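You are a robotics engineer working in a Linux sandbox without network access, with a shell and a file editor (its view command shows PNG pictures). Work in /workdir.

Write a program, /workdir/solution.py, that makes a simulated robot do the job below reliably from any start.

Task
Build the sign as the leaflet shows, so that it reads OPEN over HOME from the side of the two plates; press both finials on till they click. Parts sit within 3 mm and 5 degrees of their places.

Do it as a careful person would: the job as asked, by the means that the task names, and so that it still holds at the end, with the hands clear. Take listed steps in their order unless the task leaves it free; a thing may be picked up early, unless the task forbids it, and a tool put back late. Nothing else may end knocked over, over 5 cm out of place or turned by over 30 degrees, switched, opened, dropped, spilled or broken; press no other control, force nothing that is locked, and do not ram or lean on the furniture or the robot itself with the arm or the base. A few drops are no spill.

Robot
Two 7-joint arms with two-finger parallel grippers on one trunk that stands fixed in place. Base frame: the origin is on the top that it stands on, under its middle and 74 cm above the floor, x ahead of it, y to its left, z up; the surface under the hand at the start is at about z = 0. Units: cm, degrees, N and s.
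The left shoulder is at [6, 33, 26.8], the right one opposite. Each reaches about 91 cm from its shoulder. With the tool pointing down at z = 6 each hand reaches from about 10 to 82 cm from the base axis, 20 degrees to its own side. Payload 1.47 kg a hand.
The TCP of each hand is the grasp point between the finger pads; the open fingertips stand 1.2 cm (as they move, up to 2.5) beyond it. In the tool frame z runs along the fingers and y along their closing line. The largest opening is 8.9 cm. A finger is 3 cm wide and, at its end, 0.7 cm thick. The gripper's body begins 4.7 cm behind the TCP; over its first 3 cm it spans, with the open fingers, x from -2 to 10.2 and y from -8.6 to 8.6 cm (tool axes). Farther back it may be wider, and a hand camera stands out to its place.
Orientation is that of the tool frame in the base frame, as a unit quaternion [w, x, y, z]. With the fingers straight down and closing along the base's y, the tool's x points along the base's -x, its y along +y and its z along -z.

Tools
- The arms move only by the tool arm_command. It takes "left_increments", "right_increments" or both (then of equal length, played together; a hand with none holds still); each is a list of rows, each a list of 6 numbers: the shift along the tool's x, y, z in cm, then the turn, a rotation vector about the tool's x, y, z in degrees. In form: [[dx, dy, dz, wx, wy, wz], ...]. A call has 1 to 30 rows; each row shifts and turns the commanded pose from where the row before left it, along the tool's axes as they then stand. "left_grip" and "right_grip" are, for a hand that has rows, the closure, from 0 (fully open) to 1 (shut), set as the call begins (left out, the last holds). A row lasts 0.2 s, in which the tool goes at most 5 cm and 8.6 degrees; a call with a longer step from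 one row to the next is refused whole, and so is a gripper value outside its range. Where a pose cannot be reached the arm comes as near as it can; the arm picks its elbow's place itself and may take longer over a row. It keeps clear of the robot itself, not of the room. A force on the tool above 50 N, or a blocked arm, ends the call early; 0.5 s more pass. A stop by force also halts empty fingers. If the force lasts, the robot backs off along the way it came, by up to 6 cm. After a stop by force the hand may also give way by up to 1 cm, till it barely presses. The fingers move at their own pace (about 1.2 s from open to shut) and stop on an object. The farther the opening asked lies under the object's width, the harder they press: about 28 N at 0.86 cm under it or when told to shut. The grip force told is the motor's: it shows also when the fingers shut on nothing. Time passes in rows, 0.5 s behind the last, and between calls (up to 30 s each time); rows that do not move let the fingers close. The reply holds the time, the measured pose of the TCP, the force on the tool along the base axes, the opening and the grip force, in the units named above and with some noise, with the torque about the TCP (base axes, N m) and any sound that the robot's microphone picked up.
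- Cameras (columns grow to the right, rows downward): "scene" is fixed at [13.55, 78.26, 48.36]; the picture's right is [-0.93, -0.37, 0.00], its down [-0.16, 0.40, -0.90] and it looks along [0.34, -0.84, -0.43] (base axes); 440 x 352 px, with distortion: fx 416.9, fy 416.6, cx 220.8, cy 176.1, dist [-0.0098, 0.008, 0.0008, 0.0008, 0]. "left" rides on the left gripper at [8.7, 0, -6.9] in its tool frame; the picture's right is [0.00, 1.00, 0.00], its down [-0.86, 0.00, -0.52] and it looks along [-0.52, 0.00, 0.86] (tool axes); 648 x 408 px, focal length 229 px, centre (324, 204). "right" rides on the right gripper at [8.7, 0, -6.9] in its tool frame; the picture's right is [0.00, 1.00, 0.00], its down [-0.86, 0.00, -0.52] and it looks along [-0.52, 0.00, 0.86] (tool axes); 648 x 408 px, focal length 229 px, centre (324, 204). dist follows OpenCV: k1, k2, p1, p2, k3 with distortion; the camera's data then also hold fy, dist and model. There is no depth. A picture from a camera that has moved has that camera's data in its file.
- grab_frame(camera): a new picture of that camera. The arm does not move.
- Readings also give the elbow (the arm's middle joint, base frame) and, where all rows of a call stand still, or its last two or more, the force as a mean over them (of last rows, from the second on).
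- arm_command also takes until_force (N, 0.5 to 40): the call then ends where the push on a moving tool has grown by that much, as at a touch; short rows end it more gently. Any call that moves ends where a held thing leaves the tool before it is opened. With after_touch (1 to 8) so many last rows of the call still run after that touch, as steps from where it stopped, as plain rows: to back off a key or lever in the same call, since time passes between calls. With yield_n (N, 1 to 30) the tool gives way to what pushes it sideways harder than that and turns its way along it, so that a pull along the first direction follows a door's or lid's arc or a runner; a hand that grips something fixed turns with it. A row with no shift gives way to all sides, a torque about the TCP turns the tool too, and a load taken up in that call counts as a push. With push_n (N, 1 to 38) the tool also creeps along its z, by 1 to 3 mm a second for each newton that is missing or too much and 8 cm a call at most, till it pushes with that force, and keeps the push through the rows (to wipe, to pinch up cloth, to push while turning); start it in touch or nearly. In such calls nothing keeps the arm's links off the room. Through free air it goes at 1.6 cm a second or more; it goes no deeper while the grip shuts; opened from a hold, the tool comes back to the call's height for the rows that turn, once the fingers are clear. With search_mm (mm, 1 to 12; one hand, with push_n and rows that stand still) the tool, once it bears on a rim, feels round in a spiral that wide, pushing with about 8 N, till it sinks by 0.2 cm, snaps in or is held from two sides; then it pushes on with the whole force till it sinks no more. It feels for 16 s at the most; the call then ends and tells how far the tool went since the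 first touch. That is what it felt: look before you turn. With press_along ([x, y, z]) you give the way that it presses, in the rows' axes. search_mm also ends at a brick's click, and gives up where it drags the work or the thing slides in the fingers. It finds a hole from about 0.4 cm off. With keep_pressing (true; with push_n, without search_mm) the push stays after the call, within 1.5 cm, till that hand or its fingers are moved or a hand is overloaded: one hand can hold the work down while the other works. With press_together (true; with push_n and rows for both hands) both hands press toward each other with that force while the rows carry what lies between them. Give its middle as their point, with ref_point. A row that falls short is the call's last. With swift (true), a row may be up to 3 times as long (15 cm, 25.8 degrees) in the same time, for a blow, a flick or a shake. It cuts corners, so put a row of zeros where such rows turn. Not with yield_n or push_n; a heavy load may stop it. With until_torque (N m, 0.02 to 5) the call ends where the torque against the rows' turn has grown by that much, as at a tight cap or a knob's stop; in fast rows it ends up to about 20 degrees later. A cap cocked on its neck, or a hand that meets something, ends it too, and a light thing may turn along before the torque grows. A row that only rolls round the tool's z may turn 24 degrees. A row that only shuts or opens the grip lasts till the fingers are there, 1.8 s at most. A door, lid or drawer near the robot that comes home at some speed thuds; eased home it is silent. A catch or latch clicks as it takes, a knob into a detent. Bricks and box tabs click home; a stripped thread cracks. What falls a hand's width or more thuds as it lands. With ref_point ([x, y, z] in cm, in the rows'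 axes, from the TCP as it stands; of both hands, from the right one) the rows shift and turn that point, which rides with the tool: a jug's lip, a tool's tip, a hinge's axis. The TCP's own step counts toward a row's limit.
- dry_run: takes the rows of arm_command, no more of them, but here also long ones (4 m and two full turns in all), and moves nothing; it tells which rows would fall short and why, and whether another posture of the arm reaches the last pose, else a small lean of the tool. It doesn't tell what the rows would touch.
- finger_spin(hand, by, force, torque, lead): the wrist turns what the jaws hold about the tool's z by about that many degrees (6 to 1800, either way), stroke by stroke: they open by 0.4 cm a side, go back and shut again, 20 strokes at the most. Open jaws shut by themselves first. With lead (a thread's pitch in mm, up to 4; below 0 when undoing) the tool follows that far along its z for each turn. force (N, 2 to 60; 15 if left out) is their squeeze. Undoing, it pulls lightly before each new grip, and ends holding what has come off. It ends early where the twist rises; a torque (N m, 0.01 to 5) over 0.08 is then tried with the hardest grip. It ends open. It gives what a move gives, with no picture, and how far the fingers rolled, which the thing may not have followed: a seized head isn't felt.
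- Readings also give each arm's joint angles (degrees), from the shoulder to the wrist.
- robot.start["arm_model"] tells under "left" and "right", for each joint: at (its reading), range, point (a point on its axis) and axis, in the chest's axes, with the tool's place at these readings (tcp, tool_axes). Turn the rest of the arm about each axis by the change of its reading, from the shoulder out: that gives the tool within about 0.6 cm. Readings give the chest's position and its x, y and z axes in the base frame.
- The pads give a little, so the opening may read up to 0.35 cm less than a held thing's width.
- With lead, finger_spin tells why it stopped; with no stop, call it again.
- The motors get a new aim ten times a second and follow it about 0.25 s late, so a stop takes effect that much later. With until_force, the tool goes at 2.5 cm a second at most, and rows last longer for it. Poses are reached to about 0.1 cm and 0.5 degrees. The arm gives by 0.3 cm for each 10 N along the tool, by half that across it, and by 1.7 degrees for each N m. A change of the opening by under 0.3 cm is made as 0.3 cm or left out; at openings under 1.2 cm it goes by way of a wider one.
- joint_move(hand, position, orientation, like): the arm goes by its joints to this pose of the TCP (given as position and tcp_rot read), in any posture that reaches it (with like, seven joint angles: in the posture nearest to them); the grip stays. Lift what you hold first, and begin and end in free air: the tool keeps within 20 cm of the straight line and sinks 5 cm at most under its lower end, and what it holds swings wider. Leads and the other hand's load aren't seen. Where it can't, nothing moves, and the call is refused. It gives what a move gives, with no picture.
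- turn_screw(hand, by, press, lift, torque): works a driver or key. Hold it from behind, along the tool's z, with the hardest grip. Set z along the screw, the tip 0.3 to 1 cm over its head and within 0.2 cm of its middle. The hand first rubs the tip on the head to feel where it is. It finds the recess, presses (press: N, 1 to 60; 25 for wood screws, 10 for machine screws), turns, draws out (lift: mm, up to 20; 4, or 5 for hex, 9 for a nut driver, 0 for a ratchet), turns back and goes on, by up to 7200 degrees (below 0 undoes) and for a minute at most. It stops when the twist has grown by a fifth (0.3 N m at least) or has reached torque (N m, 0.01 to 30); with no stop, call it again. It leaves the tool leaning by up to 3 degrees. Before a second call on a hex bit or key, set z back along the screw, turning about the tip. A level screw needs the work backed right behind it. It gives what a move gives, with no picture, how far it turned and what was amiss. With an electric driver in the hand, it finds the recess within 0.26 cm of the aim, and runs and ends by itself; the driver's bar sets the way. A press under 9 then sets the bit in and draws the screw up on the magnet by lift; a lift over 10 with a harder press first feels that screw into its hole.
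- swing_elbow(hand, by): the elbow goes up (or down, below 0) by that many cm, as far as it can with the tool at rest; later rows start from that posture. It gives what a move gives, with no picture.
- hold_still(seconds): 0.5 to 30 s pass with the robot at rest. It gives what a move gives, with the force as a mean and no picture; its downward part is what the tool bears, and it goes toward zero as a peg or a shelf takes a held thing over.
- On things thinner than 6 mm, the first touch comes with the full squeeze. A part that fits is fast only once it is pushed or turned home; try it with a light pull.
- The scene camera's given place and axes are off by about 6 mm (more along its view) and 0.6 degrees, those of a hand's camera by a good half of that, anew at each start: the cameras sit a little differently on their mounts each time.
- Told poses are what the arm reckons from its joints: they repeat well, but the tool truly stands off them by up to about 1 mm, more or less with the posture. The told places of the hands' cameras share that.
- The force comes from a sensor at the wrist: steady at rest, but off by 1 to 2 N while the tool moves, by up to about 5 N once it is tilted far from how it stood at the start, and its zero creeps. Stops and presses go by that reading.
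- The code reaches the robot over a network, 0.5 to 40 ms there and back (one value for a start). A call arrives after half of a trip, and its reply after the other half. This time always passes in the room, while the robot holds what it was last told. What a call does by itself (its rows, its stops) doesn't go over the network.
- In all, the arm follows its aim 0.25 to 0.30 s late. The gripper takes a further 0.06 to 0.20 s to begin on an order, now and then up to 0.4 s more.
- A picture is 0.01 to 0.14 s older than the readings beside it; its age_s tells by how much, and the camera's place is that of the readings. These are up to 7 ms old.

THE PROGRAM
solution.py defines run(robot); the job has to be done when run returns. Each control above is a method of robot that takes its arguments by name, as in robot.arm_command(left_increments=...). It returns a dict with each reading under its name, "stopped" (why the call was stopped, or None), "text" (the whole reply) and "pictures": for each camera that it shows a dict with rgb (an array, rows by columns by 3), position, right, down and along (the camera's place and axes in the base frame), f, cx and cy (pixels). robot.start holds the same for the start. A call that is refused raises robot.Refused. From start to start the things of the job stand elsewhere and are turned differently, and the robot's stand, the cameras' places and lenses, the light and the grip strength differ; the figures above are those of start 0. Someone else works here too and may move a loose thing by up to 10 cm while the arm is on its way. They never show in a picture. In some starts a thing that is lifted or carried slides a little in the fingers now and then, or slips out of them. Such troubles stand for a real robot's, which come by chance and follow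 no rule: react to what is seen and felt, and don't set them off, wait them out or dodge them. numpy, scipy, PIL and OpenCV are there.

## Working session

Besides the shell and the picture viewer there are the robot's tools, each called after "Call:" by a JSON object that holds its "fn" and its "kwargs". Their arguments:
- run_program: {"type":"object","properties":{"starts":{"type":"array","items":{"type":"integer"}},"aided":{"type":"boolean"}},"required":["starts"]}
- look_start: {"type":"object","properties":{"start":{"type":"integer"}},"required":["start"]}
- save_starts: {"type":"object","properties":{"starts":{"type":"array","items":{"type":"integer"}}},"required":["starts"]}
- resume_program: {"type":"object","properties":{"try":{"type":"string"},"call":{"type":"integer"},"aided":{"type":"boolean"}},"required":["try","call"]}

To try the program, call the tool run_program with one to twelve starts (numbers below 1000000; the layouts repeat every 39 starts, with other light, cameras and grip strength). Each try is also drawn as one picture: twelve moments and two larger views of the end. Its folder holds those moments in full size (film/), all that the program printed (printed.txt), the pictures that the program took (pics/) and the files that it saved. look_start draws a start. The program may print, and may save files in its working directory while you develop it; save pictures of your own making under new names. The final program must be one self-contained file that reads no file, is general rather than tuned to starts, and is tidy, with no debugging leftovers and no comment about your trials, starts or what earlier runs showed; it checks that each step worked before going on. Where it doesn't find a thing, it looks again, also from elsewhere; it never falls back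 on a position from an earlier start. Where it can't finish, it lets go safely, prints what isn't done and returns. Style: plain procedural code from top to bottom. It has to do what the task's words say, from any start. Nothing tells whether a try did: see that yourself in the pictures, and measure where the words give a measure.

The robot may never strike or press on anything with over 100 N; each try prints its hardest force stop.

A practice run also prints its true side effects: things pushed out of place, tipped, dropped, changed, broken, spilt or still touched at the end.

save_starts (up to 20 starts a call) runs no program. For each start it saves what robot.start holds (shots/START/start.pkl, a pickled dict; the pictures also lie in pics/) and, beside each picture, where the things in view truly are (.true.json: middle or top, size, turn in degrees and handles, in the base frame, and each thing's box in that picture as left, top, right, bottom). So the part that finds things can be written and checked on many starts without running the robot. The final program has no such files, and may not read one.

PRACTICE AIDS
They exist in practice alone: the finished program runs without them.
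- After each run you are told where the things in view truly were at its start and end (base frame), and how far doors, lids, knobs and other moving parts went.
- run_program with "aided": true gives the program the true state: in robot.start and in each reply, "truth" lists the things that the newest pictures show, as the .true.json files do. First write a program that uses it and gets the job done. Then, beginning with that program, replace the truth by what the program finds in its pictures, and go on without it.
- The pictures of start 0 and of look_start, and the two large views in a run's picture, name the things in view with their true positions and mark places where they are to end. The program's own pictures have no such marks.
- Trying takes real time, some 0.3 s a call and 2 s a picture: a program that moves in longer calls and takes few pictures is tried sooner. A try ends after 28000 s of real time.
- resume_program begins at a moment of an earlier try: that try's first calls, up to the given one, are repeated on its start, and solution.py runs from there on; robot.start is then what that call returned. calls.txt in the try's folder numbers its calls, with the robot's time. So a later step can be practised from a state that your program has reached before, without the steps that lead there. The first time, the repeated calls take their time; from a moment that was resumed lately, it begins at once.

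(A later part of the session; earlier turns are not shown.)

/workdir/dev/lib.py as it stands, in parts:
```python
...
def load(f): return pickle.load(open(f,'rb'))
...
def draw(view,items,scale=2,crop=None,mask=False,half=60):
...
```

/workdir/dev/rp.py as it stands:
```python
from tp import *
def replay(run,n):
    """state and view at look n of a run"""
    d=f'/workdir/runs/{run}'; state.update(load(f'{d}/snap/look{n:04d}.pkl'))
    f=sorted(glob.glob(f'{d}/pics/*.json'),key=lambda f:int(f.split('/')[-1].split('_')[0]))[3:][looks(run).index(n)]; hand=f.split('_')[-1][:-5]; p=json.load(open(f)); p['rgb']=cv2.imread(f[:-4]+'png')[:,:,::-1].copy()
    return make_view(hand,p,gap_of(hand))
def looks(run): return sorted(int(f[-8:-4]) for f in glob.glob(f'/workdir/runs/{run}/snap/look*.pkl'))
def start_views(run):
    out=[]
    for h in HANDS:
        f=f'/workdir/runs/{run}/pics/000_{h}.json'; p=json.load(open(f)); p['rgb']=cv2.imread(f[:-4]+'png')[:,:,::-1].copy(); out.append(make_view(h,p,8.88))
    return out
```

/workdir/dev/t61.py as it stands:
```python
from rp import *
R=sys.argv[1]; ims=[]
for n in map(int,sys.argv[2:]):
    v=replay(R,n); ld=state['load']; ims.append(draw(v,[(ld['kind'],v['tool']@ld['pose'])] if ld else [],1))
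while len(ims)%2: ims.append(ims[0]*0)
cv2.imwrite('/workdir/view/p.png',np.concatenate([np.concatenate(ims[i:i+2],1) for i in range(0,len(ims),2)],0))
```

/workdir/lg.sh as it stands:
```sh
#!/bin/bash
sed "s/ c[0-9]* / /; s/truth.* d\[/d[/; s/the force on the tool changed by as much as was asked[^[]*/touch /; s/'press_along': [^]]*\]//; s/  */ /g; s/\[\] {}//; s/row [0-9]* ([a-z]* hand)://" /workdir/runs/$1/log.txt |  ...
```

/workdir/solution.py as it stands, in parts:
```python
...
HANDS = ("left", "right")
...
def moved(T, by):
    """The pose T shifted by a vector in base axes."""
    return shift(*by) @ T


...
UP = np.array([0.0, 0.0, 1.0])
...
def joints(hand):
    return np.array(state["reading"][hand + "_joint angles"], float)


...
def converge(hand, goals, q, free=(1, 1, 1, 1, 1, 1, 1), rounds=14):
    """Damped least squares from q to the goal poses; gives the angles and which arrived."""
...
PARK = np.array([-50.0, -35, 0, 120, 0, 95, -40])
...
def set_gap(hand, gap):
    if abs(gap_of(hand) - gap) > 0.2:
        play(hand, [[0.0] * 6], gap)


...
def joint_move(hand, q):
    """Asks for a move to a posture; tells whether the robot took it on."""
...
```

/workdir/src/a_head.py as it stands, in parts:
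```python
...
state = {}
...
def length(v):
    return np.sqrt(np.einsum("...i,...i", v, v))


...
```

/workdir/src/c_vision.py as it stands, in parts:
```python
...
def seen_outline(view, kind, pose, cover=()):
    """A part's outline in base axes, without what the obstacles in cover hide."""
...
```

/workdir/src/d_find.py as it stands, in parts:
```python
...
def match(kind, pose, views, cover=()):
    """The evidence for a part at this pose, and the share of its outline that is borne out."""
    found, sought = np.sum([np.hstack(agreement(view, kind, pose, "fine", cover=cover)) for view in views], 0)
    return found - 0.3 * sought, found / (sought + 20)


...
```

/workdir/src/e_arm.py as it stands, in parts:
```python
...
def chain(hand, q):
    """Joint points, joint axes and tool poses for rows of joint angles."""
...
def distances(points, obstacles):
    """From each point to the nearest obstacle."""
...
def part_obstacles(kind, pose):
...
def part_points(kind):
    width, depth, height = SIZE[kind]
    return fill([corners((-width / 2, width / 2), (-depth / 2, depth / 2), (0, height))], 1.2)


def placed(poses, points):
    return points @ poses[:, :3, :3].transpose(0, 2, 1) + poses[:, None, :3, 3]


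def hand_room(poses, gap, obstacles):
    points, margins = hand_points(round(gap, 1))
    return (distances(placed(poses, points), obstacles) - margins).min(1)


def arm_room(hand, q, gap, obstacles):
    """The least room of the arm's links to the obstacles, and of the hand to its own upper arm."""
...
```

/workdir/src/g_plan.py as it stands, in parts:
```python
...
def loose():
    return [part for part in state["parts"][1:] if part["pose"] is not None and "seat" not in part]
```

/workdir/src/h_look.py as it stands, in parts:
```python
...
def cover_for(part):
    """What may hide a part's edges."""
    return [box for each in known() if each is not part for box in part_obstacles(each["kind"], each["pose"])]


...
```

```bash
cd /workdir/dev; export OMP_NUM_THREADS=1 OPENBLAS_NUM_THREADS=1; grep -A12 "^#26[23] " ../runs/033_start79/texts.txt | grep -v "^right\|chest" | cut -c1-220 | head -40; python3 - <<'E'
from rp import *
R='033_start79'; C=load(f'/workdir/runs/{R}/calls.pkl')
state.update(load(f'/workdir/runs/{R}/snap/look0264.pkl'))
E=next(p for p in loose() if p['kind']=='E'); ob=part_obstacles('E',E['pose'])
for i in (259,260,261,262): print(i+1,C[i][0],{k:v for k,v in C[i][1].items() if k in('like',)},C[i][2].get('left_joint angles'),C[i][2].get('left_position'),C[i][2].get('clock'))
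prev=np.array(C[259][2]['left_joint angles'])
for i in (261,262):
    b=np.array(C[i][2]['left_joint angles']); q=np.linspace(prev,b,13); T=chain('left',q)[2]
    print(T[:,:3,3].round(1).tolist()); print('hand',hand_room(T,1.8,ob).round(1)); print('load',distances(placed(T@state['load']['pose'],part_points('post')),ob).min(1).round(1)); print('arm',arm_room('left',q,1.8,ob).round(1)); prev=b
E
```

```text
#262 joint_move
clock: 530.8
left_position: [33.92, 24.13, 14.25]
left_tcp_rot: [-0.132, 0.834, 0.488, 0.222]
left_contact_force: [0.7, -0.5, -0.3]
left_moment: [0.04, 0.1, 0.1]
left_finger_gap: 1.8
left_grasp_force: 27.9
left_joint angles: [31.7, -25.5, 5.2, 159.0, -33.8, 55.7, 118.7]
left_elbow: [-1.0, 36.71, 55.5]
--
#263 joint_move
clock: 535.8
left_position: [34.64, -1.52, 11.97]
left_tcp_rot: [0.5, -0.02, 0.866, 0.015]
left_contact_force: [1.0, -1.3, 0.0]
left_moment: [0.09, 0.14, 0.19]
left_finger_gap: 1.8
left_grasp_force: 27.7
left_joint angles: [65.9, 6.8, 6.1, 142.8, -86.2, 57.7, -36.0]
left_elbow: [9.01, 24.9, 55.31]
260 arm_command {} [30.6, -20.4, 5.4, 160.6, -37.4, 50.1, 123.3] [33.94, 24.13, 11.23] 529.6
261 grab_frame {} None None None
262 joint_move {'like': [31.879953854229836, -25.346127691862677, 5.099931147548286, 158.99602796023228, -33.895666156575246, 55.64605308427494, 118.84619724375933]} [31.7, -25.5, 5.2, 159.0, -33.8, 55.7, 118.7] [33.92, 24.13, 14.25] 530.8
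263 joint_move {'like': [71.6543644511391, 6.934192293867348, 0.21724837563717436, 142.75921439061986, -86.12938870072404, 57.1238178457647, -35.653899551031415]} [65.9, 6.8, 6.1, 142.8, -86.2, 57.7, -36.0] [34.64, -1.52, 11.97] 535.8
[[33.9, 24.1, 11.2], [33.9, 24.1, 11.5], [33.9, 24.1, 11.7], [33.9, 24.1, 12.0], [34.0, 24.2, 12.3], [34.0, 24.2, 12.5], [34.0, 24.2, 12.8], [34.0, 24.2, 13.0], [34.0, 24.2, 13.3], [34.0, 24.2, 13.5], [33.9, 24.2, 13.8], [33.9, 24.2, 14.0], [33.9, 24.2, 14.3]]
hand [ 8.6  8.8  9.   9.2  9.5  9.7  9.9 10.1 10.3 10.4 10.6 10.7 10.8]
load [7.3 7.3 7.3 7.4 7.4 7.5 7.6 7.7 7.8 7.9 8.  8.2 8.3]
arm [12.4 12.5 12.6 12.6 12.7 12.8 12.9 12.9 13.  13.1 13.1 13.2 13.3]
[[33.9, 24.2, 14.3], [34.7, 23.0, 14.3], [35.4, 21.6, 14.3], [36.0, 20.0, 14.3], [36.6, 18.2, 14.3], [37.1, 16.2, 14.2], [37.4, 14.0, 14.1], [37.5, 11.7, 13.9], [37.4, 9.2, 13.7], [37.1, 6.7, 13.4], [36.6, 4.0, 13.0], [35.8, 1.3, 12.5], [34.7, -1.5, 12.0]]
hand [10.8  9.5  8.3  7.3  6.2  5.1  4.4  3.9  3.6  3.7  5.   6.7  8.8]
load [8.3 9.1 9.1 8.5 7.3 5.6 4.3 3.9 3.6 3.6 4.9 7.  9.3]
arm [13.3 14.  14.6 15.3 16.  16.7 17.4 18.  18.7 19.4 20.  20.7 21. ]
```

```bash
cd /workdir/dev; export OMP_NUM_THREADS=1 OPENBLAS_NUM_THREADS=1; cat > t65.py <<'E'
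from rp import *
rows=[]
for f in sorted(glob.glob('/workdir/runs/03[23]*/calls.pkl')):
    C=load(f); prev=None
    for i,(k,a,r,_) in enumerate(C):
        if k=='joint_move' and prev is not None and pk=='joint_move' and pa['hand']==a['hand']:
            h=a['hand']; d=np.array(r[h+'_joint angles'])-prev[h+'_joint angles']
            rows.append((f.split('/')[3],i+1,r['clock']-prev['clock'],abs(d),r[h+'_grasp_force']>5))
        if 'clock' in r: prev=r
        pk,pa=k,a
D=np.array([r[3] for r in rows]); T=np.array([r[2] for r in rows]); m=D.max(1)
A=np.c_[np.ones(len(m)),m]; c=np.linalg.lstsq(A,T,rcond=None)[0]; print(len(rows),c)
res=T-A@c
for lo in range(0,260,20):
    s=(m>=lo)&(m<lo+20)
    if s.any(): print(lo,s.sum(),np.percentile(T[s],[0,25,50,75,100]).round(1))
for i in np.argsort(-res)[:14]: print(rows[i][0],rows[i][1],round(T[i],1),D[i].round(),rows[i][4])
E
python3 t65.py
```

```text
1153 [1.007 0.019]
0 176 [0.8 1.  1.  1.7 2.2]
20 340 [1.1 1.3 1.4 1.6 2.4]
40 251 [1.5 1.7 1.8 2.3 2.9]
60 177 [1.9 2.1 2.2 2.7 3.5]
80 88 [2.3 2.4 2.5 2.6 3.4]
100 47 [2.7 2.8 2.9 3.  3.8]
120 18 [3.2 3.3 3.5 3.5 4.2]
140 21 [3.5 3.6 3.7 3.8 5. ]
160 14 [3.8 4.  4.1 4.2 4.9]
180 2 [4.2 4.3 4.4 4.4 4.5]
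200 2 [4.7 4.7 4.8 4.8 4.9]
220 7 [5.  5.1 5.2 5.3 5.6]
240 2 [5.8 5.8 5.8 5.8 5.8]
033_start79 263 5.0 [ 34.  32.   1.  16.  52.   2. 155.] True
032_start62 456 3.5 [56. 19. 21.  5. 78. 33. 10.] False
032_start74 223 4.2 [ 50.  12.  11.   6.  92.  91. 121.] True
032_start60 433 2.9 [22. 18. 36. 13. 51. 50. 53.] True
032_start60 177 2.2 [18.  5. 18.  6.  8.  2.  2.] True
033_start10 337 4.9 [ 30.  98.   0. 102.  30.  60. 165.] True
032_start75 260 3.8 [ 34.  92.  14.  82.  61.  48. 106.] True
033_start80 113 2.4 [32. 15. 10.  6.  7.  9.  3.] False
033_start82 198 2.6 [43.  0.  4.  6. 37.  9. 23.] False
032_start75 154 3.4 [59. 42. 20. 28. 66.  3. 86.] True
032_start62 526 2.7 [51. 11.  3. 14. 19.  6. 23.] True
033_start79 356 3.0 [67. 42. 12. 40. 26. 32. 62.] True
033_start78 264 2.5 [34. 28. 22. 29. 17. 41. 32.] True
032_start62 61 3.2 [79. 40.  6. 23. 17. 12.  4.] False
```

```bash
cd /workdir; cat src/*.py > solution.py; cat >> solution.py <<'E'

import time
def run(robot):
    np.set_printoptions(legacy="1.25", precision=1, suppress=True)
    state.update(robot=robot, reading=robot.start, arm_model=robot.start["arm_model"], chest=np.array(robot.start["chest position"]), clicks=0, aimed={h: np.eye(4) for h in HANDS}, bias=dict.fromkeys(HANDS, np.zeros(3)))
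    A = np.array([31.88, -25.35, 5.1, 159.0, -33.9, 55.65, 118.85]); B = np.array([71.65, 6.93, 0.22, 142.76, -86.13, 57.12, -35.65])
    joint_move("right", np.r_[PARK[:6], joints("right")[6]]); set_gap("left", 1.8)
    def go(q):
        t = state["reading"]["clock"]; a = joints("left"); ok = joint_move("left", q)
        print(ok, f"{state['reading']['clock'] - t:.1f}s for {abs(joints('left') - a).max():.0f}", joints("left") - q, state["reading"]["stopped"])
    up, _ = converge("left", moved(chain("left", A)[2][0], 15 * UP), A); go(up[0]); go(A)
    for k in np.linspace(0, 1, 9)[1:]: go(A + k * (B - A))
    for k in (0.66, 0.33, 0): go(A + k * (B - A))
    go(B); go(A); go(B)
E
```

```text
(no output)
```

Call:
{"fn": "run_program", "kwargs": {"starts": [79], "aided": true}}

```text
start 79: the program ran to its end; ended at 37 s after 18 calls; force stops 0; side effects: none; picture: runs/034_start79/film.png
truly, at the start (base frame, cm): sign plinth middle [39.1, -16.3, 1.5], turned 93.0 degrees; letter rail middle [27.1, -11.6, 1.1], turned -92.0 degrees; block letter middle [15.4, -10.0, 3.4], turned 47.0 degrees; block letter middle [44.2, 16.7, 3.4], turned 83.0 degrees; block letter middle [34.5, 28.2, 3.4], turned -112.0 degrees; block letter middle [55.6, 15.4, 3.4], turned -157.0 degrees; block letter middle [53.7, 26.7, 3.4], turned 86.0 degrees; block letter middle [23.3, 11.6, 3.4], turned -84.0 degrees; block letter middle [37.2, 11.0, 3.4], turned 81.0 degrees; block letter middle [23.9, 18.0, 3.4], turned -32.0 degrees; sign post middle [39.1, -44.2, 0.9], turned 93.0 degrees; sign post middle [49.5, -39.2, 0.9], turned 89.0 degrees; day plate middle [21.0, -27.9, 1.8], turned 81.0 degrees; time plate middle [29.4, -47.7, 1.8], turned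 12.0 degrees; ball finial middle [18.6, -41.0, 1.3], turned -111.0 degrees; ball finial middle [59.0, -40.5, 1.3], turned -172.0 degrees
truly, at the end (base frame, cm): sign plinth middle [39.1, -16.3, 1.5], turned 93.0 degrees; letter rail middle [27.1, -11.6, 1.1], turned -92.0 degrees; block letter middle [15.4, -10.0, 3.4], turned 47.0 degrees; block letter middle [44.2, 16.7, 3.4], turned 83.0 degrees; block letter middle [34.5, 28.2, 3.4], turned -112.0 degrees; block letter middle [55.6, 15.4, 3.4], turned -157.0 degrees; block letter middle [53.7, 26.7, 3.4], turned 86.0 degrees; block letter middle [23.3, 11.6, 3.4], turned -84.0 degrees; block letter middle [37.2, 11.0, 3.4], turned 81.0 degrees; block letter middle [23.9, 18.0, 3.4], turned -32.0 degrees; sign post middle [39.1, -44.2, 0.9], turned 93.0 degrees; sign post middle [49.5, -39.2, 0.9], turned 89.0 degrees; day plate middle [21.0, -27.9, 1.8], turned 81.0 degrees; time plate middle [29.4, -47.7, 1.8], turned 12.0 degrees; ball finial middle [18.6, -41.0, 1.3], turned -111.0 degrees; ball finial middle [59.0, -40.5, 1.3], turned -172.0 degrees
True 5.4s for 242 [-1.1 -0.2  0.8  0.   0.7 -0.3 -0.7] None
True 1.2s for 24 [-0.1  0.4  0.3 -0.2 -0.1  0.1  0.2] None
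True 1.2s for 20 [-1.8  0.   1.6 -0.1  0.8 -0.2 -0.8] None
True 1.1s for 19 [-3.8 -0.2  3.9  0.3  0.8 -0.8 -0.4] None
True 1.1s for 19 [-0.5 -0.1  0.6 -0.  -0.   0.1  0.1] None
True 1.1s for 20 [-3.4 -0.3  3.2  0.   0.5 -0.6 -0.8] None
True 1.1s for 19 [-6.4 -0.1  6.3  0.1  0.4 -0.6 -0.3] None
True 1.2s for 19 [-9.5 -0.2  9.5  0.1  0.1 -0.3 -0.1] None
True 1.1s for 19 [-12.6  -0.1  12.7   0.1  -0.4   0.4  -0.1] None
True 1.1s for 20 [-2.1  0.1  2.1 -0.1 -0.1  0.3 -0.2] None
True 1.8s for 53 [ 3.9 -0.3 -4.   0.2 -0.4 -0.   0.2] None
True 1.7s for 51 [-0.9 -0.   1.   0.1  0.1 -0.1  0.1] None
True 1.8s for 51 [ 1.4 -0.  -1.5  0.  -0.5  0.2  0.5] None
True 3.7s for 155 [-2.9  0.3  3.1 -0.2 -0.1  0.6  0. ] None
True 3.8s for 155 [ 0.8 -0.2 -0.9  0.3 -0.6 -0.1  0.4] None
True 3.7s for 155 [-3.8 -0.   4.   0.  -0.5  0.5  0.2] None
```

```bash
cd /workdir/dev; export OMP_NUM_THREADS=1 OPENBLAS_NUM_THREADS=1; cat >> t65.py <<'E'
Ld=np.array([r[4] for r in rows]); res=T-(0.72+0.0195*m)
for s,n in ((Ld,'load'),(~Ld,'empty')): print(n,s.sum(),np.histogram(res[s],np.arange(-0.3,1.5,0.1))[0])
print([(round(m[i]),round(T[i],1),int(D[i].argmax())) for i in np.flatnonzero(Ld&(m>110))])
E
python3 t65.py | tail -3; python3 - <<'E'
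from rp import *
R='033_start79'
for n in (258,261,264):
    s=load(f'/workdir/runs/{R}/snap/look{n:04d}.pkl'); print(n,[(t['name'][-6:],t['centre'],t['tilt']) for t in s['tr'] if t['centre'][1]>0])
E
python3 t61.py 033_start79 261 264
```

```text
load 356 [  0   0  45 139  72  17   8   2   0   1  18  37  11   2   3   1   0]
empty 797 [  0   1  94 336 136  58   5   0   0   3  49  92  20   2   0   1   0]
[(125, 3.2, 6), (163, 4.3, 6), (154, 3.8, 6), (152, 3.7, 6), (165, 4.0, 6), (133, 3.4, 6), (153, 3.7, 6), (121, 4.2, 6), (137, 3.4, 6), (204, 4.7, 6), (146, 3.7, 6), (150, 3.7, 6), (152, 3.7, 6), (193, 4.5, 6), (112, 2.9, 6), (142, 3.6, 6), (133, 3.6, 6), (165, 4.9, 6), (150, 4.5, 6), (112, 3.0, 4), (146, 3.6, 6), (160, 3.8, 6), (145, 3.7, 4), (136, 3.5, 6), (114, 3.8, 4), (237, 5.3, 6), (142, 3.5, 6), (155, 5.0, 6), (176, 4.1, 6), (168, 4.0, 6), (127, 3.5, 4), (169, 4.2, 6), (112, 3.0, 6), (151, 3.8, 6), (274, 6.1, 6)]
258 [('letter', [44.2, 16.7, 3.4], 0), ('letter', [23.3, 11.6, 3.4], 0), ('letter', [37.2, 11.0, 3.4], 0), ('letter', [23.9, 18.0, 3.4], 0), ('n post', [33.9, 24.1, 0.9], 90), ('d bulb', [31.0, 35.5, 3.8], 0)]
261 [('letter', [44.2, 16.7, 3.4], 0), ('letter', [23.3, 11.6, 3.4], 0), ('letter', [37.2, 11.0, 3.4], 0), ('letter', [23.9, 18.0, 3.4], 0), ('n post', [33.9, 24.1, 9.0], 90), ('d bulb', [31.0, 35.5, 3.8], 0)]
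264 [('letter', [44.2, 16.7, 3.4], 0), ('letter', [23.3, 11.6, 3.4], 0), ('letter', [38.5, 5.0, 1.1], 87), ('letter', [23.9, 18.0, 3.4], 0)]
```

View /workdir/view/p.png

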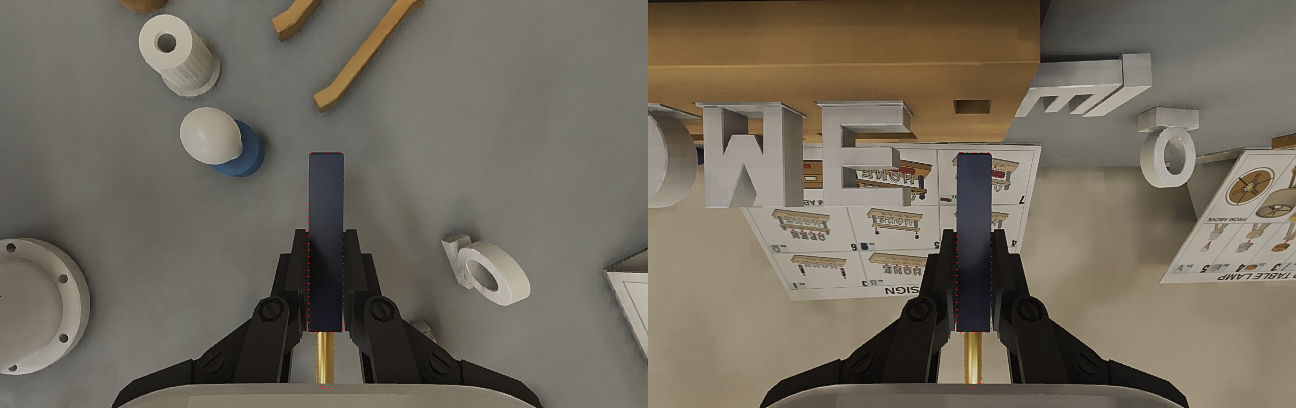

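```bash
cd /workdir/dev; export OMP_NUM_THREADS=1 OPENBLAS_NUM_THREADS=1; ../lg.sh 033_start13 200 | awk '$1>=270 && $1<=297' | cut -c1-170; ../lg.sh 033_start82 200 | awk '$1>=90 && $1<=93 || $1>=219 && $1<=275' | grep -v "see_sign\|above\|stopovers\|arm_command" | cut -c1-170; python3 - <<'E'
from rp import *
ims=[]
for R,n,k in (('033_start13',277,'post'),('033_start82',228,'O')):
    v=replay(R,n); ims.append(draw(v,[(p['kind'],p['pose']) for p in loose()],1,mask=True))
    p=min((p for p in loose() if p['kind']==k),key=lambda p:length(p['pose'][:3,3]-v['tool'][:3,3]))
    print(len(seen_outline(v,k,p['pose'])[0]),len(seen_outline(v,k,p['pose'],cover_for(p))[0]),match(k,p['pose'],[v]),match(k,p['pose'],[v],cover_for(p)))
cv2.imwrite('/workdir/view/p.png',np.concatenate(ims,1))
E
```

```text
270 t517 put_down True
270 t517 move_over post True
270 t517 plan_carry post right cost 5.4 grip [-2.29 -0. 8.22][-155.9 0. -90. ] out [0. 0. 8.]
270 t517 plan_carry post none
273 t530 still_there True post 0.79 [43.26 33.6 0.9 ] d[-0.04 0.05 0. ] yaw 60.0 tilt 90
275 t531 still_there True post 0.59 [43.12 33.37 0.9 ] d[0.11 0.28 0. ] yaw 60.0 tilt 90
277 t533 still_there False post 0.00 [43.12 33.37 0.9 ] d[0.11 0.28 0. ] yaw 60.0 tilt 90
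291 t555 locate 4v m0 post[43.1 33.6 0.9]0.79/478
291 t555 find_again ['post'] True near [40. 28. 0.9] fallen 0
291 t555 take post False
291 t555 plan_carry post left cost 5.2 grip [-2.29 0. 8.22][155.9 0. 90. ] out [0. 0. 8.]
291 t555 plan_carry post none
294 t565 still_there True post 0.82 [43.08 33.56 0.9 ] d[ 0.09 0.11 -0. ] yaw 60.0 tilt 90
296 t567 still_there False post 0.00 [43.08 33.56 0.9 ] d[ 0.09 0.11 -0. ] yaw 60.0 tilt 90
90 t186 locate 5v m1 O MISSING
90 t186 locate 5v m2 O[50.2 9.8 0.7][ 49. -43. -75.]0.81/1989<etter 0.1 tilt 61>
92 t220 locate 6v m2 O[50.2 9.8 0.7][ 49. -43. -75.]0.81/2033<etter 0.1 tilt 61>
92 t220 find_again ['O'] True near [51.02 8.87 15.05] fallen 1
92 t220 give_up_load None
92 t220 plan_carry O none
92 t220 plan_carry O left cost 0.7 grip [-0.18 0. 6.51][ -0. 165. 0.] out [0. 0. 8.]
219 t454 sits True post 0.83 [ 0. -0.02 0.04][ 0.2 -0.9 -0.1] d[ 0.04 0.11 -0. ] yaw 90.0 tilt 0
219 t454 confirm post True
219 t454 === STEP 7 rail
219 t454 shut_in_by ['O']
219 t454 plan_carry rail right cost 1.1 grip [-0. 0. 2.84][180. 0. 0.] out [0. 0. 8.]
219 t454 plan_carry O right cost 10.0 grip [0. 1.17 3.27][ 90.4 -90.4 52.7] out [0. 0. 8.]
224 t482 still_there True O 0.79 [50.2 9.72 0.72] d[-0.02 0.15 -0.02] yaw -83.0 tilt 61
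226 t483 still_there True O 0.70 [50.2 9.76 0.72] d[-0.02 0.11 -0.02] yaw -83.0 tilt 61
228 t486 still_there False O 0.00 [50.2 9.76 0.72] d[-0.02 0.11 -0.02] yaw -83.0 tilt 61
241 t507 locate 4v m0 O[ 13.4 -33.2 -0. ]0.36/1016
247 t520 locate 5v m0 O[ -6.3 -36.4 0. ]0.36/1016
247 t520 locate 5v m1 O MISSING
247 t520 locate 5v m2 O[50.2 9.8 0.7][ 49. -43. -75.]0.81/1745<etter 0.1 tilt 61>
251 t557 locate 6v m2 O[50.2 9.8 0.7][-44. -50. 87.]0.80/1940<etter 0.1 tilt 61>
251 t557 find_again ['O'] True near [47.27 9.46 2.42] fallen 0
251 t557 take O False
251 t557 move_over O True
251 t557 shut_in_by ['O']
251 t557 plan_carry rail right cost 1.5 grip [-0. 0. 2.84][180. 0. 0.] out [0. 0. 8.]
251 t557 plan_carry O left cost 9.9 grip [ 0. -1.17 3.27][-90.7 -90.7 -52.4] out [0. 0. 8.]
254 t593 still_there True O 0.80 [50.24 9.82 0.72] d[-0.07 0.05 -0.05] yaw -83.0 tilt 61
256 t594 still_there True O 0.81 [50.28 9.85 0.72] d[-0.12 0.02 -0.05] yaw -83.0 tilt 61
258 t596 still_there True O 0.86 [50.29 9.85 0.72] d[-0.12 0.01 -0.05] yaw -83.0 tilt 61
261 t600 see_held 0.85 moved [-0.01 -0. -0. ][ 0. -0.4 -0. ] d[-0.15 -0.05 -0.07] yaw -83.0 tilt 61
261 t600 take O True
262 t603 REFUSED joint_move it found no way there; nothing moved
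266 t611 see_held 0.72 moved [-0.01 0. -0.01][ 0. -0.1 0. ] d[-0.12 0.08 0.04] yaw -150.0 tilt 0
270 t618 put_down True
270 t618 move_over O True
270 t618 plan_carry rail right cost 1.5 grip [-0. 0. 2.84][180. 0. 0.] out [0. 0. 8.]
106 0 (-102.86713627734002, 0.0681827376490803) (0.0, 0.0)
98 0 (88.74371472236541, 0.4412408528540261) (0.0, 0.0)
```

View /workdir/view/p.png

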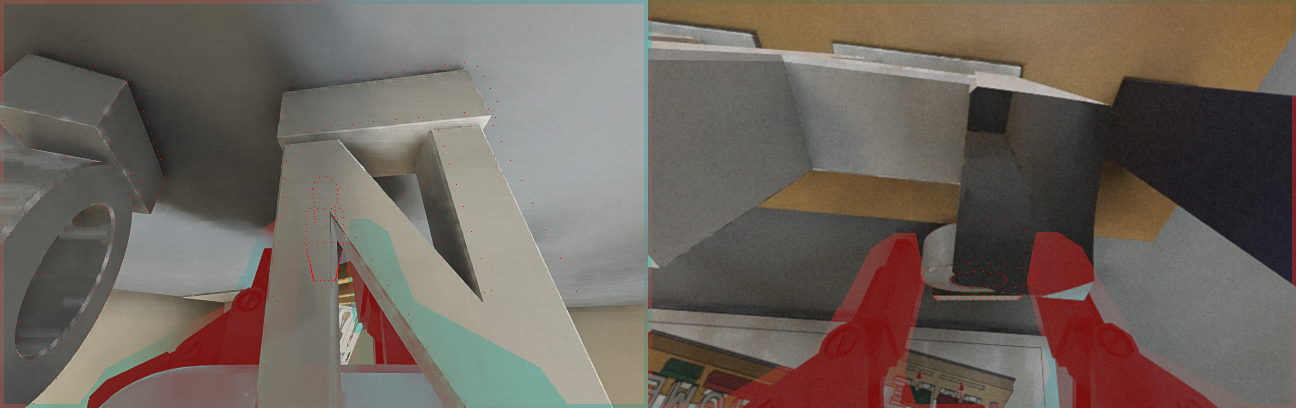

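```bash
cd /workdir; ./lg.sh 033_start10 230 | awk '$1>=96 && $1<=357' | grep -v "see_sign\|above\|stopovers\|still_there True" | sed 's/\[\] {.*//' | cut -c1-175 | awk '!($1>175 && $1<228)' 
```

```text
96 t196 sits True post 0.77 [-0.01 -0.01 -0.02][-0.3 -0.1 -0. ] d[-0.03 -0.18 0. ] yaw -86.0 tilt 0
96 t196 confirm post True
96 t196 plan_carry rail none
96 t196 move_over rail False
96 t196 plan_carry rail right cost 4.4 grip [6.2 0. 2.84][180. -0. -0.] out [0. 0. 8.]
108 t214 see_held 0.88 moved [-0.03 -0.01 0.02][ 0. -0.3 0.1] d[-0.01 0.06 -0.03] yaw -90.0 tilt 0
108 t214 take rail True
111 t219 see_held 0.79 moved [-0. 0. -0.][0. 0. 0.] d[-0.05 0. 0.08] yaw -60.0 tilt 65
112 t219 arm_command r {'until_force': 3} stop: None [14.23, 16.2, 6.55] F [0.0, -1.6, -2.1] M [0.13, 0.11, -0.15] gap 3.39 
113 t221 arm_command r {'until_force': 3} stop: None [14.16, 16.23, 4.94] F [0.1, -1.4, -2.4] M [0.1, 0.14, -0.12] gap 3.39 
115 t226 put_down True
115 t226 move_over rail True
115 t226 FORCED ROLL 65 True
127 t249 locate 4v m1 rail[15. 9.8 0. ][ 0. -0. 120.]0.57/2058< rail 0.8 tilt 30>
134 t270 locate 5v m1 rail[15. 9.8 0. ][ 0. -0. 120.]0.53/2172< rail 0.8 tilt 30>
134 t270 locate 5v m2 rail[14.2 9.5 1.7][ 38. 67. 105.]0.52/1941< rail 0.7 tilt 30>
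136 t301 locate 6v m2 rail[11. 14.6 0.9][ 20. 34. 116.]0.60/2696< rail 6.3 tilt 30>
136 t301 find_again ['rail'] True near [15.14 9.5 4.04] fallen 1
136 t301 === STEP 7 rail
136 t301 plan_carry rail right cost 5.5 grip [-0.17 0. 3.93][ -0. 165. -0.] out [0. 0. 8.]
136 t301 plan_carry rail right cost 5.5 grip [-0.17 0. 3.93][ -0. 165. -0.] out [0. 0. 8.]
136 t301 plan_carry rail right cost 5.5 grip [-0.17 0. 3.93][ -0. 165. -0.] out [0. 0. 8.]
148 t348 see_held 0.57 moved [-0.02 0.01 0.13][ 0.2 -0.3 0.4] d[ 3.1 -5.42 -0.03] yaw -60.0 tilt 30
148 t348 take rail True
152 t354 see_held 0.65 moved [-0.02 -0.01 0.02][ 0.1 -0.1 0. ] d[ 5.26 -3.22 0.09] yaw -30.0 tilt 2
153 t354 arm_command r {'until_force': 3} stop: None [38.17, -36.08, 5.29] F [0.1, -0.3, -1.2] M [0.09, 0.08, 0.0] gap 3.39 
154 t356 arm_command r {'until_force': 3} stop:  touch [38.11, -36.08, 4.07] F [0.0, -0.2, 0.4] M [0.13, 0.16, -0.01] gap 3.39 
156 t361 put_down True
156 t361 move_over rail True
156 t361 plan_carry rail right cost 0.0 grip [0. 0. 2.84][ 0. 180. -0.] out [0. 0. 8.]
166 t399 see_held 0.76 moved [-0.04 0. 0. ][ 0. -0. 0.1] d[ 5.3 -3.25 -0.03] yaw -30.0 tilt 0
166 t399 take rail True
170 t405 see_held 0.76 moved [-0.01 0. 0.01][ 0. -0. 0.] d[ 0.44 -6.32 0.01] yaw -85.0 tilt 0
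172 t408 see_held 0.76 moved [-0. -0. -0.][ 0. -0. 0.] d[ 0.5 -6.34 0. ] yaw -85.0 tilt 0
174 t409 see_held 0.76 moved [ 0.01 0. -0.01][-0. 0.1 -0. ] d[ 0.44 -6.3 0.04] yaw -85.0 tilt 0
228 t459 arm_command r {'until_force': 3} stop: None [41.22, -10.75, 16.78] F [-0.2, -0.1, 0.4] M [-0.2, -0.02, -0.02] gap 3.39 
230 t462 see_held 0.76 moved [ 0.02 -0. 0.02][-0. 1.5 0. ] d[ 0.47 -6.37 0.17] yaw -86.0 tilt 1
232 t463 arm_command r {'until_force': 3} stop: None [41.07, -10.56, 16.79] F [0.3, 0.1, 0.2] M [-0.23, 0.01, 0.01] gap 3.39 
233 t466 feel_onto_pins False
237 t473 see_held 0.73 moved [ 0. -0.01 -0.01][0. 1.1 0. ] d[-0.49 6.11 0.13] yaw 94.0 tilt 1
239 t475 see_held 0.62 moved [0.01 0. 0.03][-0. 0.4 -0. ] d[-0.46 6.14 0.2 ] yaw 94.0 tilt 1
241 t476 see_held 0.64 moved [-0. -0.01 -0.01][ 0. -0.1 0.1] d[-0.51 6.06 0.16] yaw 94.0 tilt 1
243 t478 arm_command r {'until_force': 3} stop: None [40.77, -10.3, 16.79] F [-0.1, 0.0, 0.2] M [0.24, -0.01, 0.0] gap 3.39 
245 t481 see_held 0.63 moved [ 0.02 -0. -0.02][0. 0.8 0. ] d[-0.53 6.05 0.1 ] yaw 94.0 tilt 1
247 t481 arm_command r {'until_force': 3} stop: None [40.87, -10.41, 16.77] F [-0.1, -0.5, 0.1] M [0.21, 0.0, 0.01] gap 3.39 
249 t484 see_held 0.58 moved [0. 0. 0.][ 0. 1.1 -0. ] d[-0.43 6.12 0.22] yaw 94.0 tilt 2
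251 t485 arm_command r {'until_force': 3} stop: None [41.01, -10.18, 16.72] F [0.2, 0.1, 0.3] M [0.19, 0.07, 0.0] gap 3.39 
253 t488 see_held 0.57 moved [ 0.02 -0. 0.03][0. 1.8 0. ] d[-0.46 6.01 0.27] yaw 94.0 tilt 3
255 t489 arm_command r {'until_force': 3} stop: None [40.77, -9.98, 16.71] F [0.1, -0.5, 0.0] M [0.22, 0.04, 0.02] gap 3.39 
257 t492 see_held 0.57 moved [ 0.01 -0. -0.01][0. 1.2 0. ] d[-0.49 6.05 0.23] yaw 94.0 tilt 2
259 t493 arm_command r {'until_force': 3} stop: None [40.53, -10.0, 16.72] F [-0.1, -0.5, 0.1] M [0.24, -0.01, -0.01] gap 3.39 
261 t496 see_held 0.57 moved [ 0.02 0.01 -0. ][-0. 1.8 -0.1] d[-0.56 6.05 0.15] yaw 94.0 tilt 2
263 t497 arm_command r {'until_force': 3} stop: None [40.8, -9.9, 16.71] F [0.3, -0.1, 0.3] M [0.22, 0.07, -0.01] gap 3.39 
265 t500 see_held 0.31 moved [ 0.09 0.01 -0.05][-0. 0.9 -0.1] d[-0.63 6. 0.16] yaw 95.0 tilt 2
267 t501 arm_command r {'until_force': 3} stop: None [40.76, -10.07, 16.72] F [0.4, -0.2, 0.3] M [0.26, 0.07, -0.01] gap 3.39 
269 t504 see_held 0.28 moved [ 0.04 0.01 -0.04][-0. 0.8 -0. ] d[-0.47 5.97 0.16] yaw 94.0 tilt 2
271 t505 arm_command r {'until_force': 3} stop: None [40.76, -10.41, 16.67] F [0.1, -0.4, 0.0] M [0.24, 0.04, 0.01] gap 3.39 
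273 t508 see_held 0.35 moved [ 0.01 -0.01 0.04][0. 1. 0.1] d[-0.48 5.92 0.15] yaw 94.0 tilt 2
275 t509 arm_command r {'until_force': 3} stop: None [41.02, -10.24, 16.61] F [0.1, -0.5, 0.2] M [0.25, 0.03, 0.0] gap 3.39 
277 t512 see_held 0.64 moved [-0.06 -0.01 0.08][0. 2.4 0.1] d[-0.43 6.05 0.23] yaw 94.0 tilt 2
279 t513 arm_command r {'until_force': 3} stop: None [41.06, -9.86, 16.58] F [0.4, -0.2, 0.2] M [0.23, 0.06, -0.01] gap 3.39 
281 t516 see_held 0.65 moved [ 0.01 0. -0.02][-0. 2.1 -0. ] d[-0.48 6.1 0.23] yaw 94.0 tilt 2
283 t517 arm_command r {'until_force': 3} stop: None [40.96, -9.48, 16.61] F [0.4, -0.6, 0.2] M [0.24, 0.06, -0.01] gap 3.39 
285 t520 see_held 0.66 moved [ 0.02 -0. 0.06][ 0. 2.5 -0. ] d[-0.44 6.09 0.21] yaw 94.0 tilt 2
287 t521 arm_command r {'until_force': 3} stop: None [40.7, -9.31, 16.59] F [0.4, -0.7, 0.1] M [0.24, 0.06, -0.02] gap 3.39 
289 t524 see_held 0.35 moved [-0.06 0. 0.02][0.1 0.2 0.1] d[-0.46 6.11 0.27] yaw 94.0 tilt 2
291 t525 arm_command r {'until_force': 3} stop: None [40.43, -9.33, 16.58] F [0.0, -0.3, -0.5] M [0.15, -0.01, 0.01] gap 3.39 
293 t528 see_held 0.34 moved [-0.02 -0. 0.01][0.1 0. 0.1] d[-0.45 6.16 0.23] yaw 94.0 tilt 2
295 t529 arm_command r {'until_force': 3} stop: None [40.39, -9.49, 16.68] F [0.1, -0.6, -2.2] M [-0.05, 0.01, 0.01] gap 3.39 
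296 t531 arm_command r {'until_force': 8} stop:  touch [40.53, -9.32, 13.93] F [0.3, -0.9, -1.8] M [0.02, 0.03, -0.01] gap 3.39 
296 t535 feel_onto_pins True
299 t537 sits False rail 0.16 [-0.02 0.07 -0.04][-1.4 -0.6 0.8] d[ -1.57 -0.24 -10.4 ] yaw -86.0 tilt 0
302 t541 sits False rail 0.09 [-0.05 0.02 0.11][-0.3 -1.5 -0. ] d[ -1.61 -0.26 -10.4 ] yaw -86.0 tilt 0
308 t554 sits False rail 0.05 [ 0.01 0.01 -0.03][-0.4 -0.4 -0.2] d[ -1.53 -0.21 -10.4 ] yaw -86.0 tilt 0
319 t573 locate 4v m1 rail MISSING
319 t573 locate 4v m2 rail[34.1 -3. 5.1][111. 141. 1.]0.48/0< rail 2.4 tilt 180>
323 t604 locate 5v m2 rail[34.7 -5.2 5.2][111. 141. 1.]0.74/0< rail 0.1 tilt 180>
323 t604 find_again ['rail'] True near [ 41.31 -10.31 11.01] fallen 1
323 t604 confirm rail False
323 t604 shut_in_by ['rail']
323 t604 plan_carry rail none
323 t604 plan_carry rail none
323 t604 move_over rail False
323 t604 plan_carry rail right cost 7.2 grip [-6.2 0. -0.64][ 0. 0. 180.] out [0. 0. 8.]
335 t650 see_held 0.58 moved [-0.01 -0.03 -0.01][-0. 0.1 0.2] d[ 0.01 -0.1 0.04] yaw 104.0 tilt 180
335 t650 take rail True
339 t658 see_held 0.81 moved [-0. -0.01 0.01][-0. 0.1 0. ] d[ 0.01 -0.12 0.05] yaw -60.0 tilt 116
340 t658 arm_command r {'until_force': 3} stop: None [14.11, 16.04, 5.89] F [0.3, -1.2, -2.5] M [0.07, 0.17, -0.14] gap 3.39 
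341 t660 arm_command r {'until_force': 3} stop: None [14.04, 16.05, 4.3] F [0.0, -1.3, -2.9] M [0.06, 0.19, -0.11] gap 3.39 
343 t665 put_down True
343 t665 move_over rail True
354 t684 locate 4v m1 rail[14.7 8.4 1.7][51. 92. 92.]0.57/304< rail 1.1 tilt 30>
356 t694 locate 5v m1 rail[14.8 8.4 1.7][52. 91. 91.]0.54/1792< rail 1.1 tilt 30>
356 t694 locate 5v m2 rail MISSING
```

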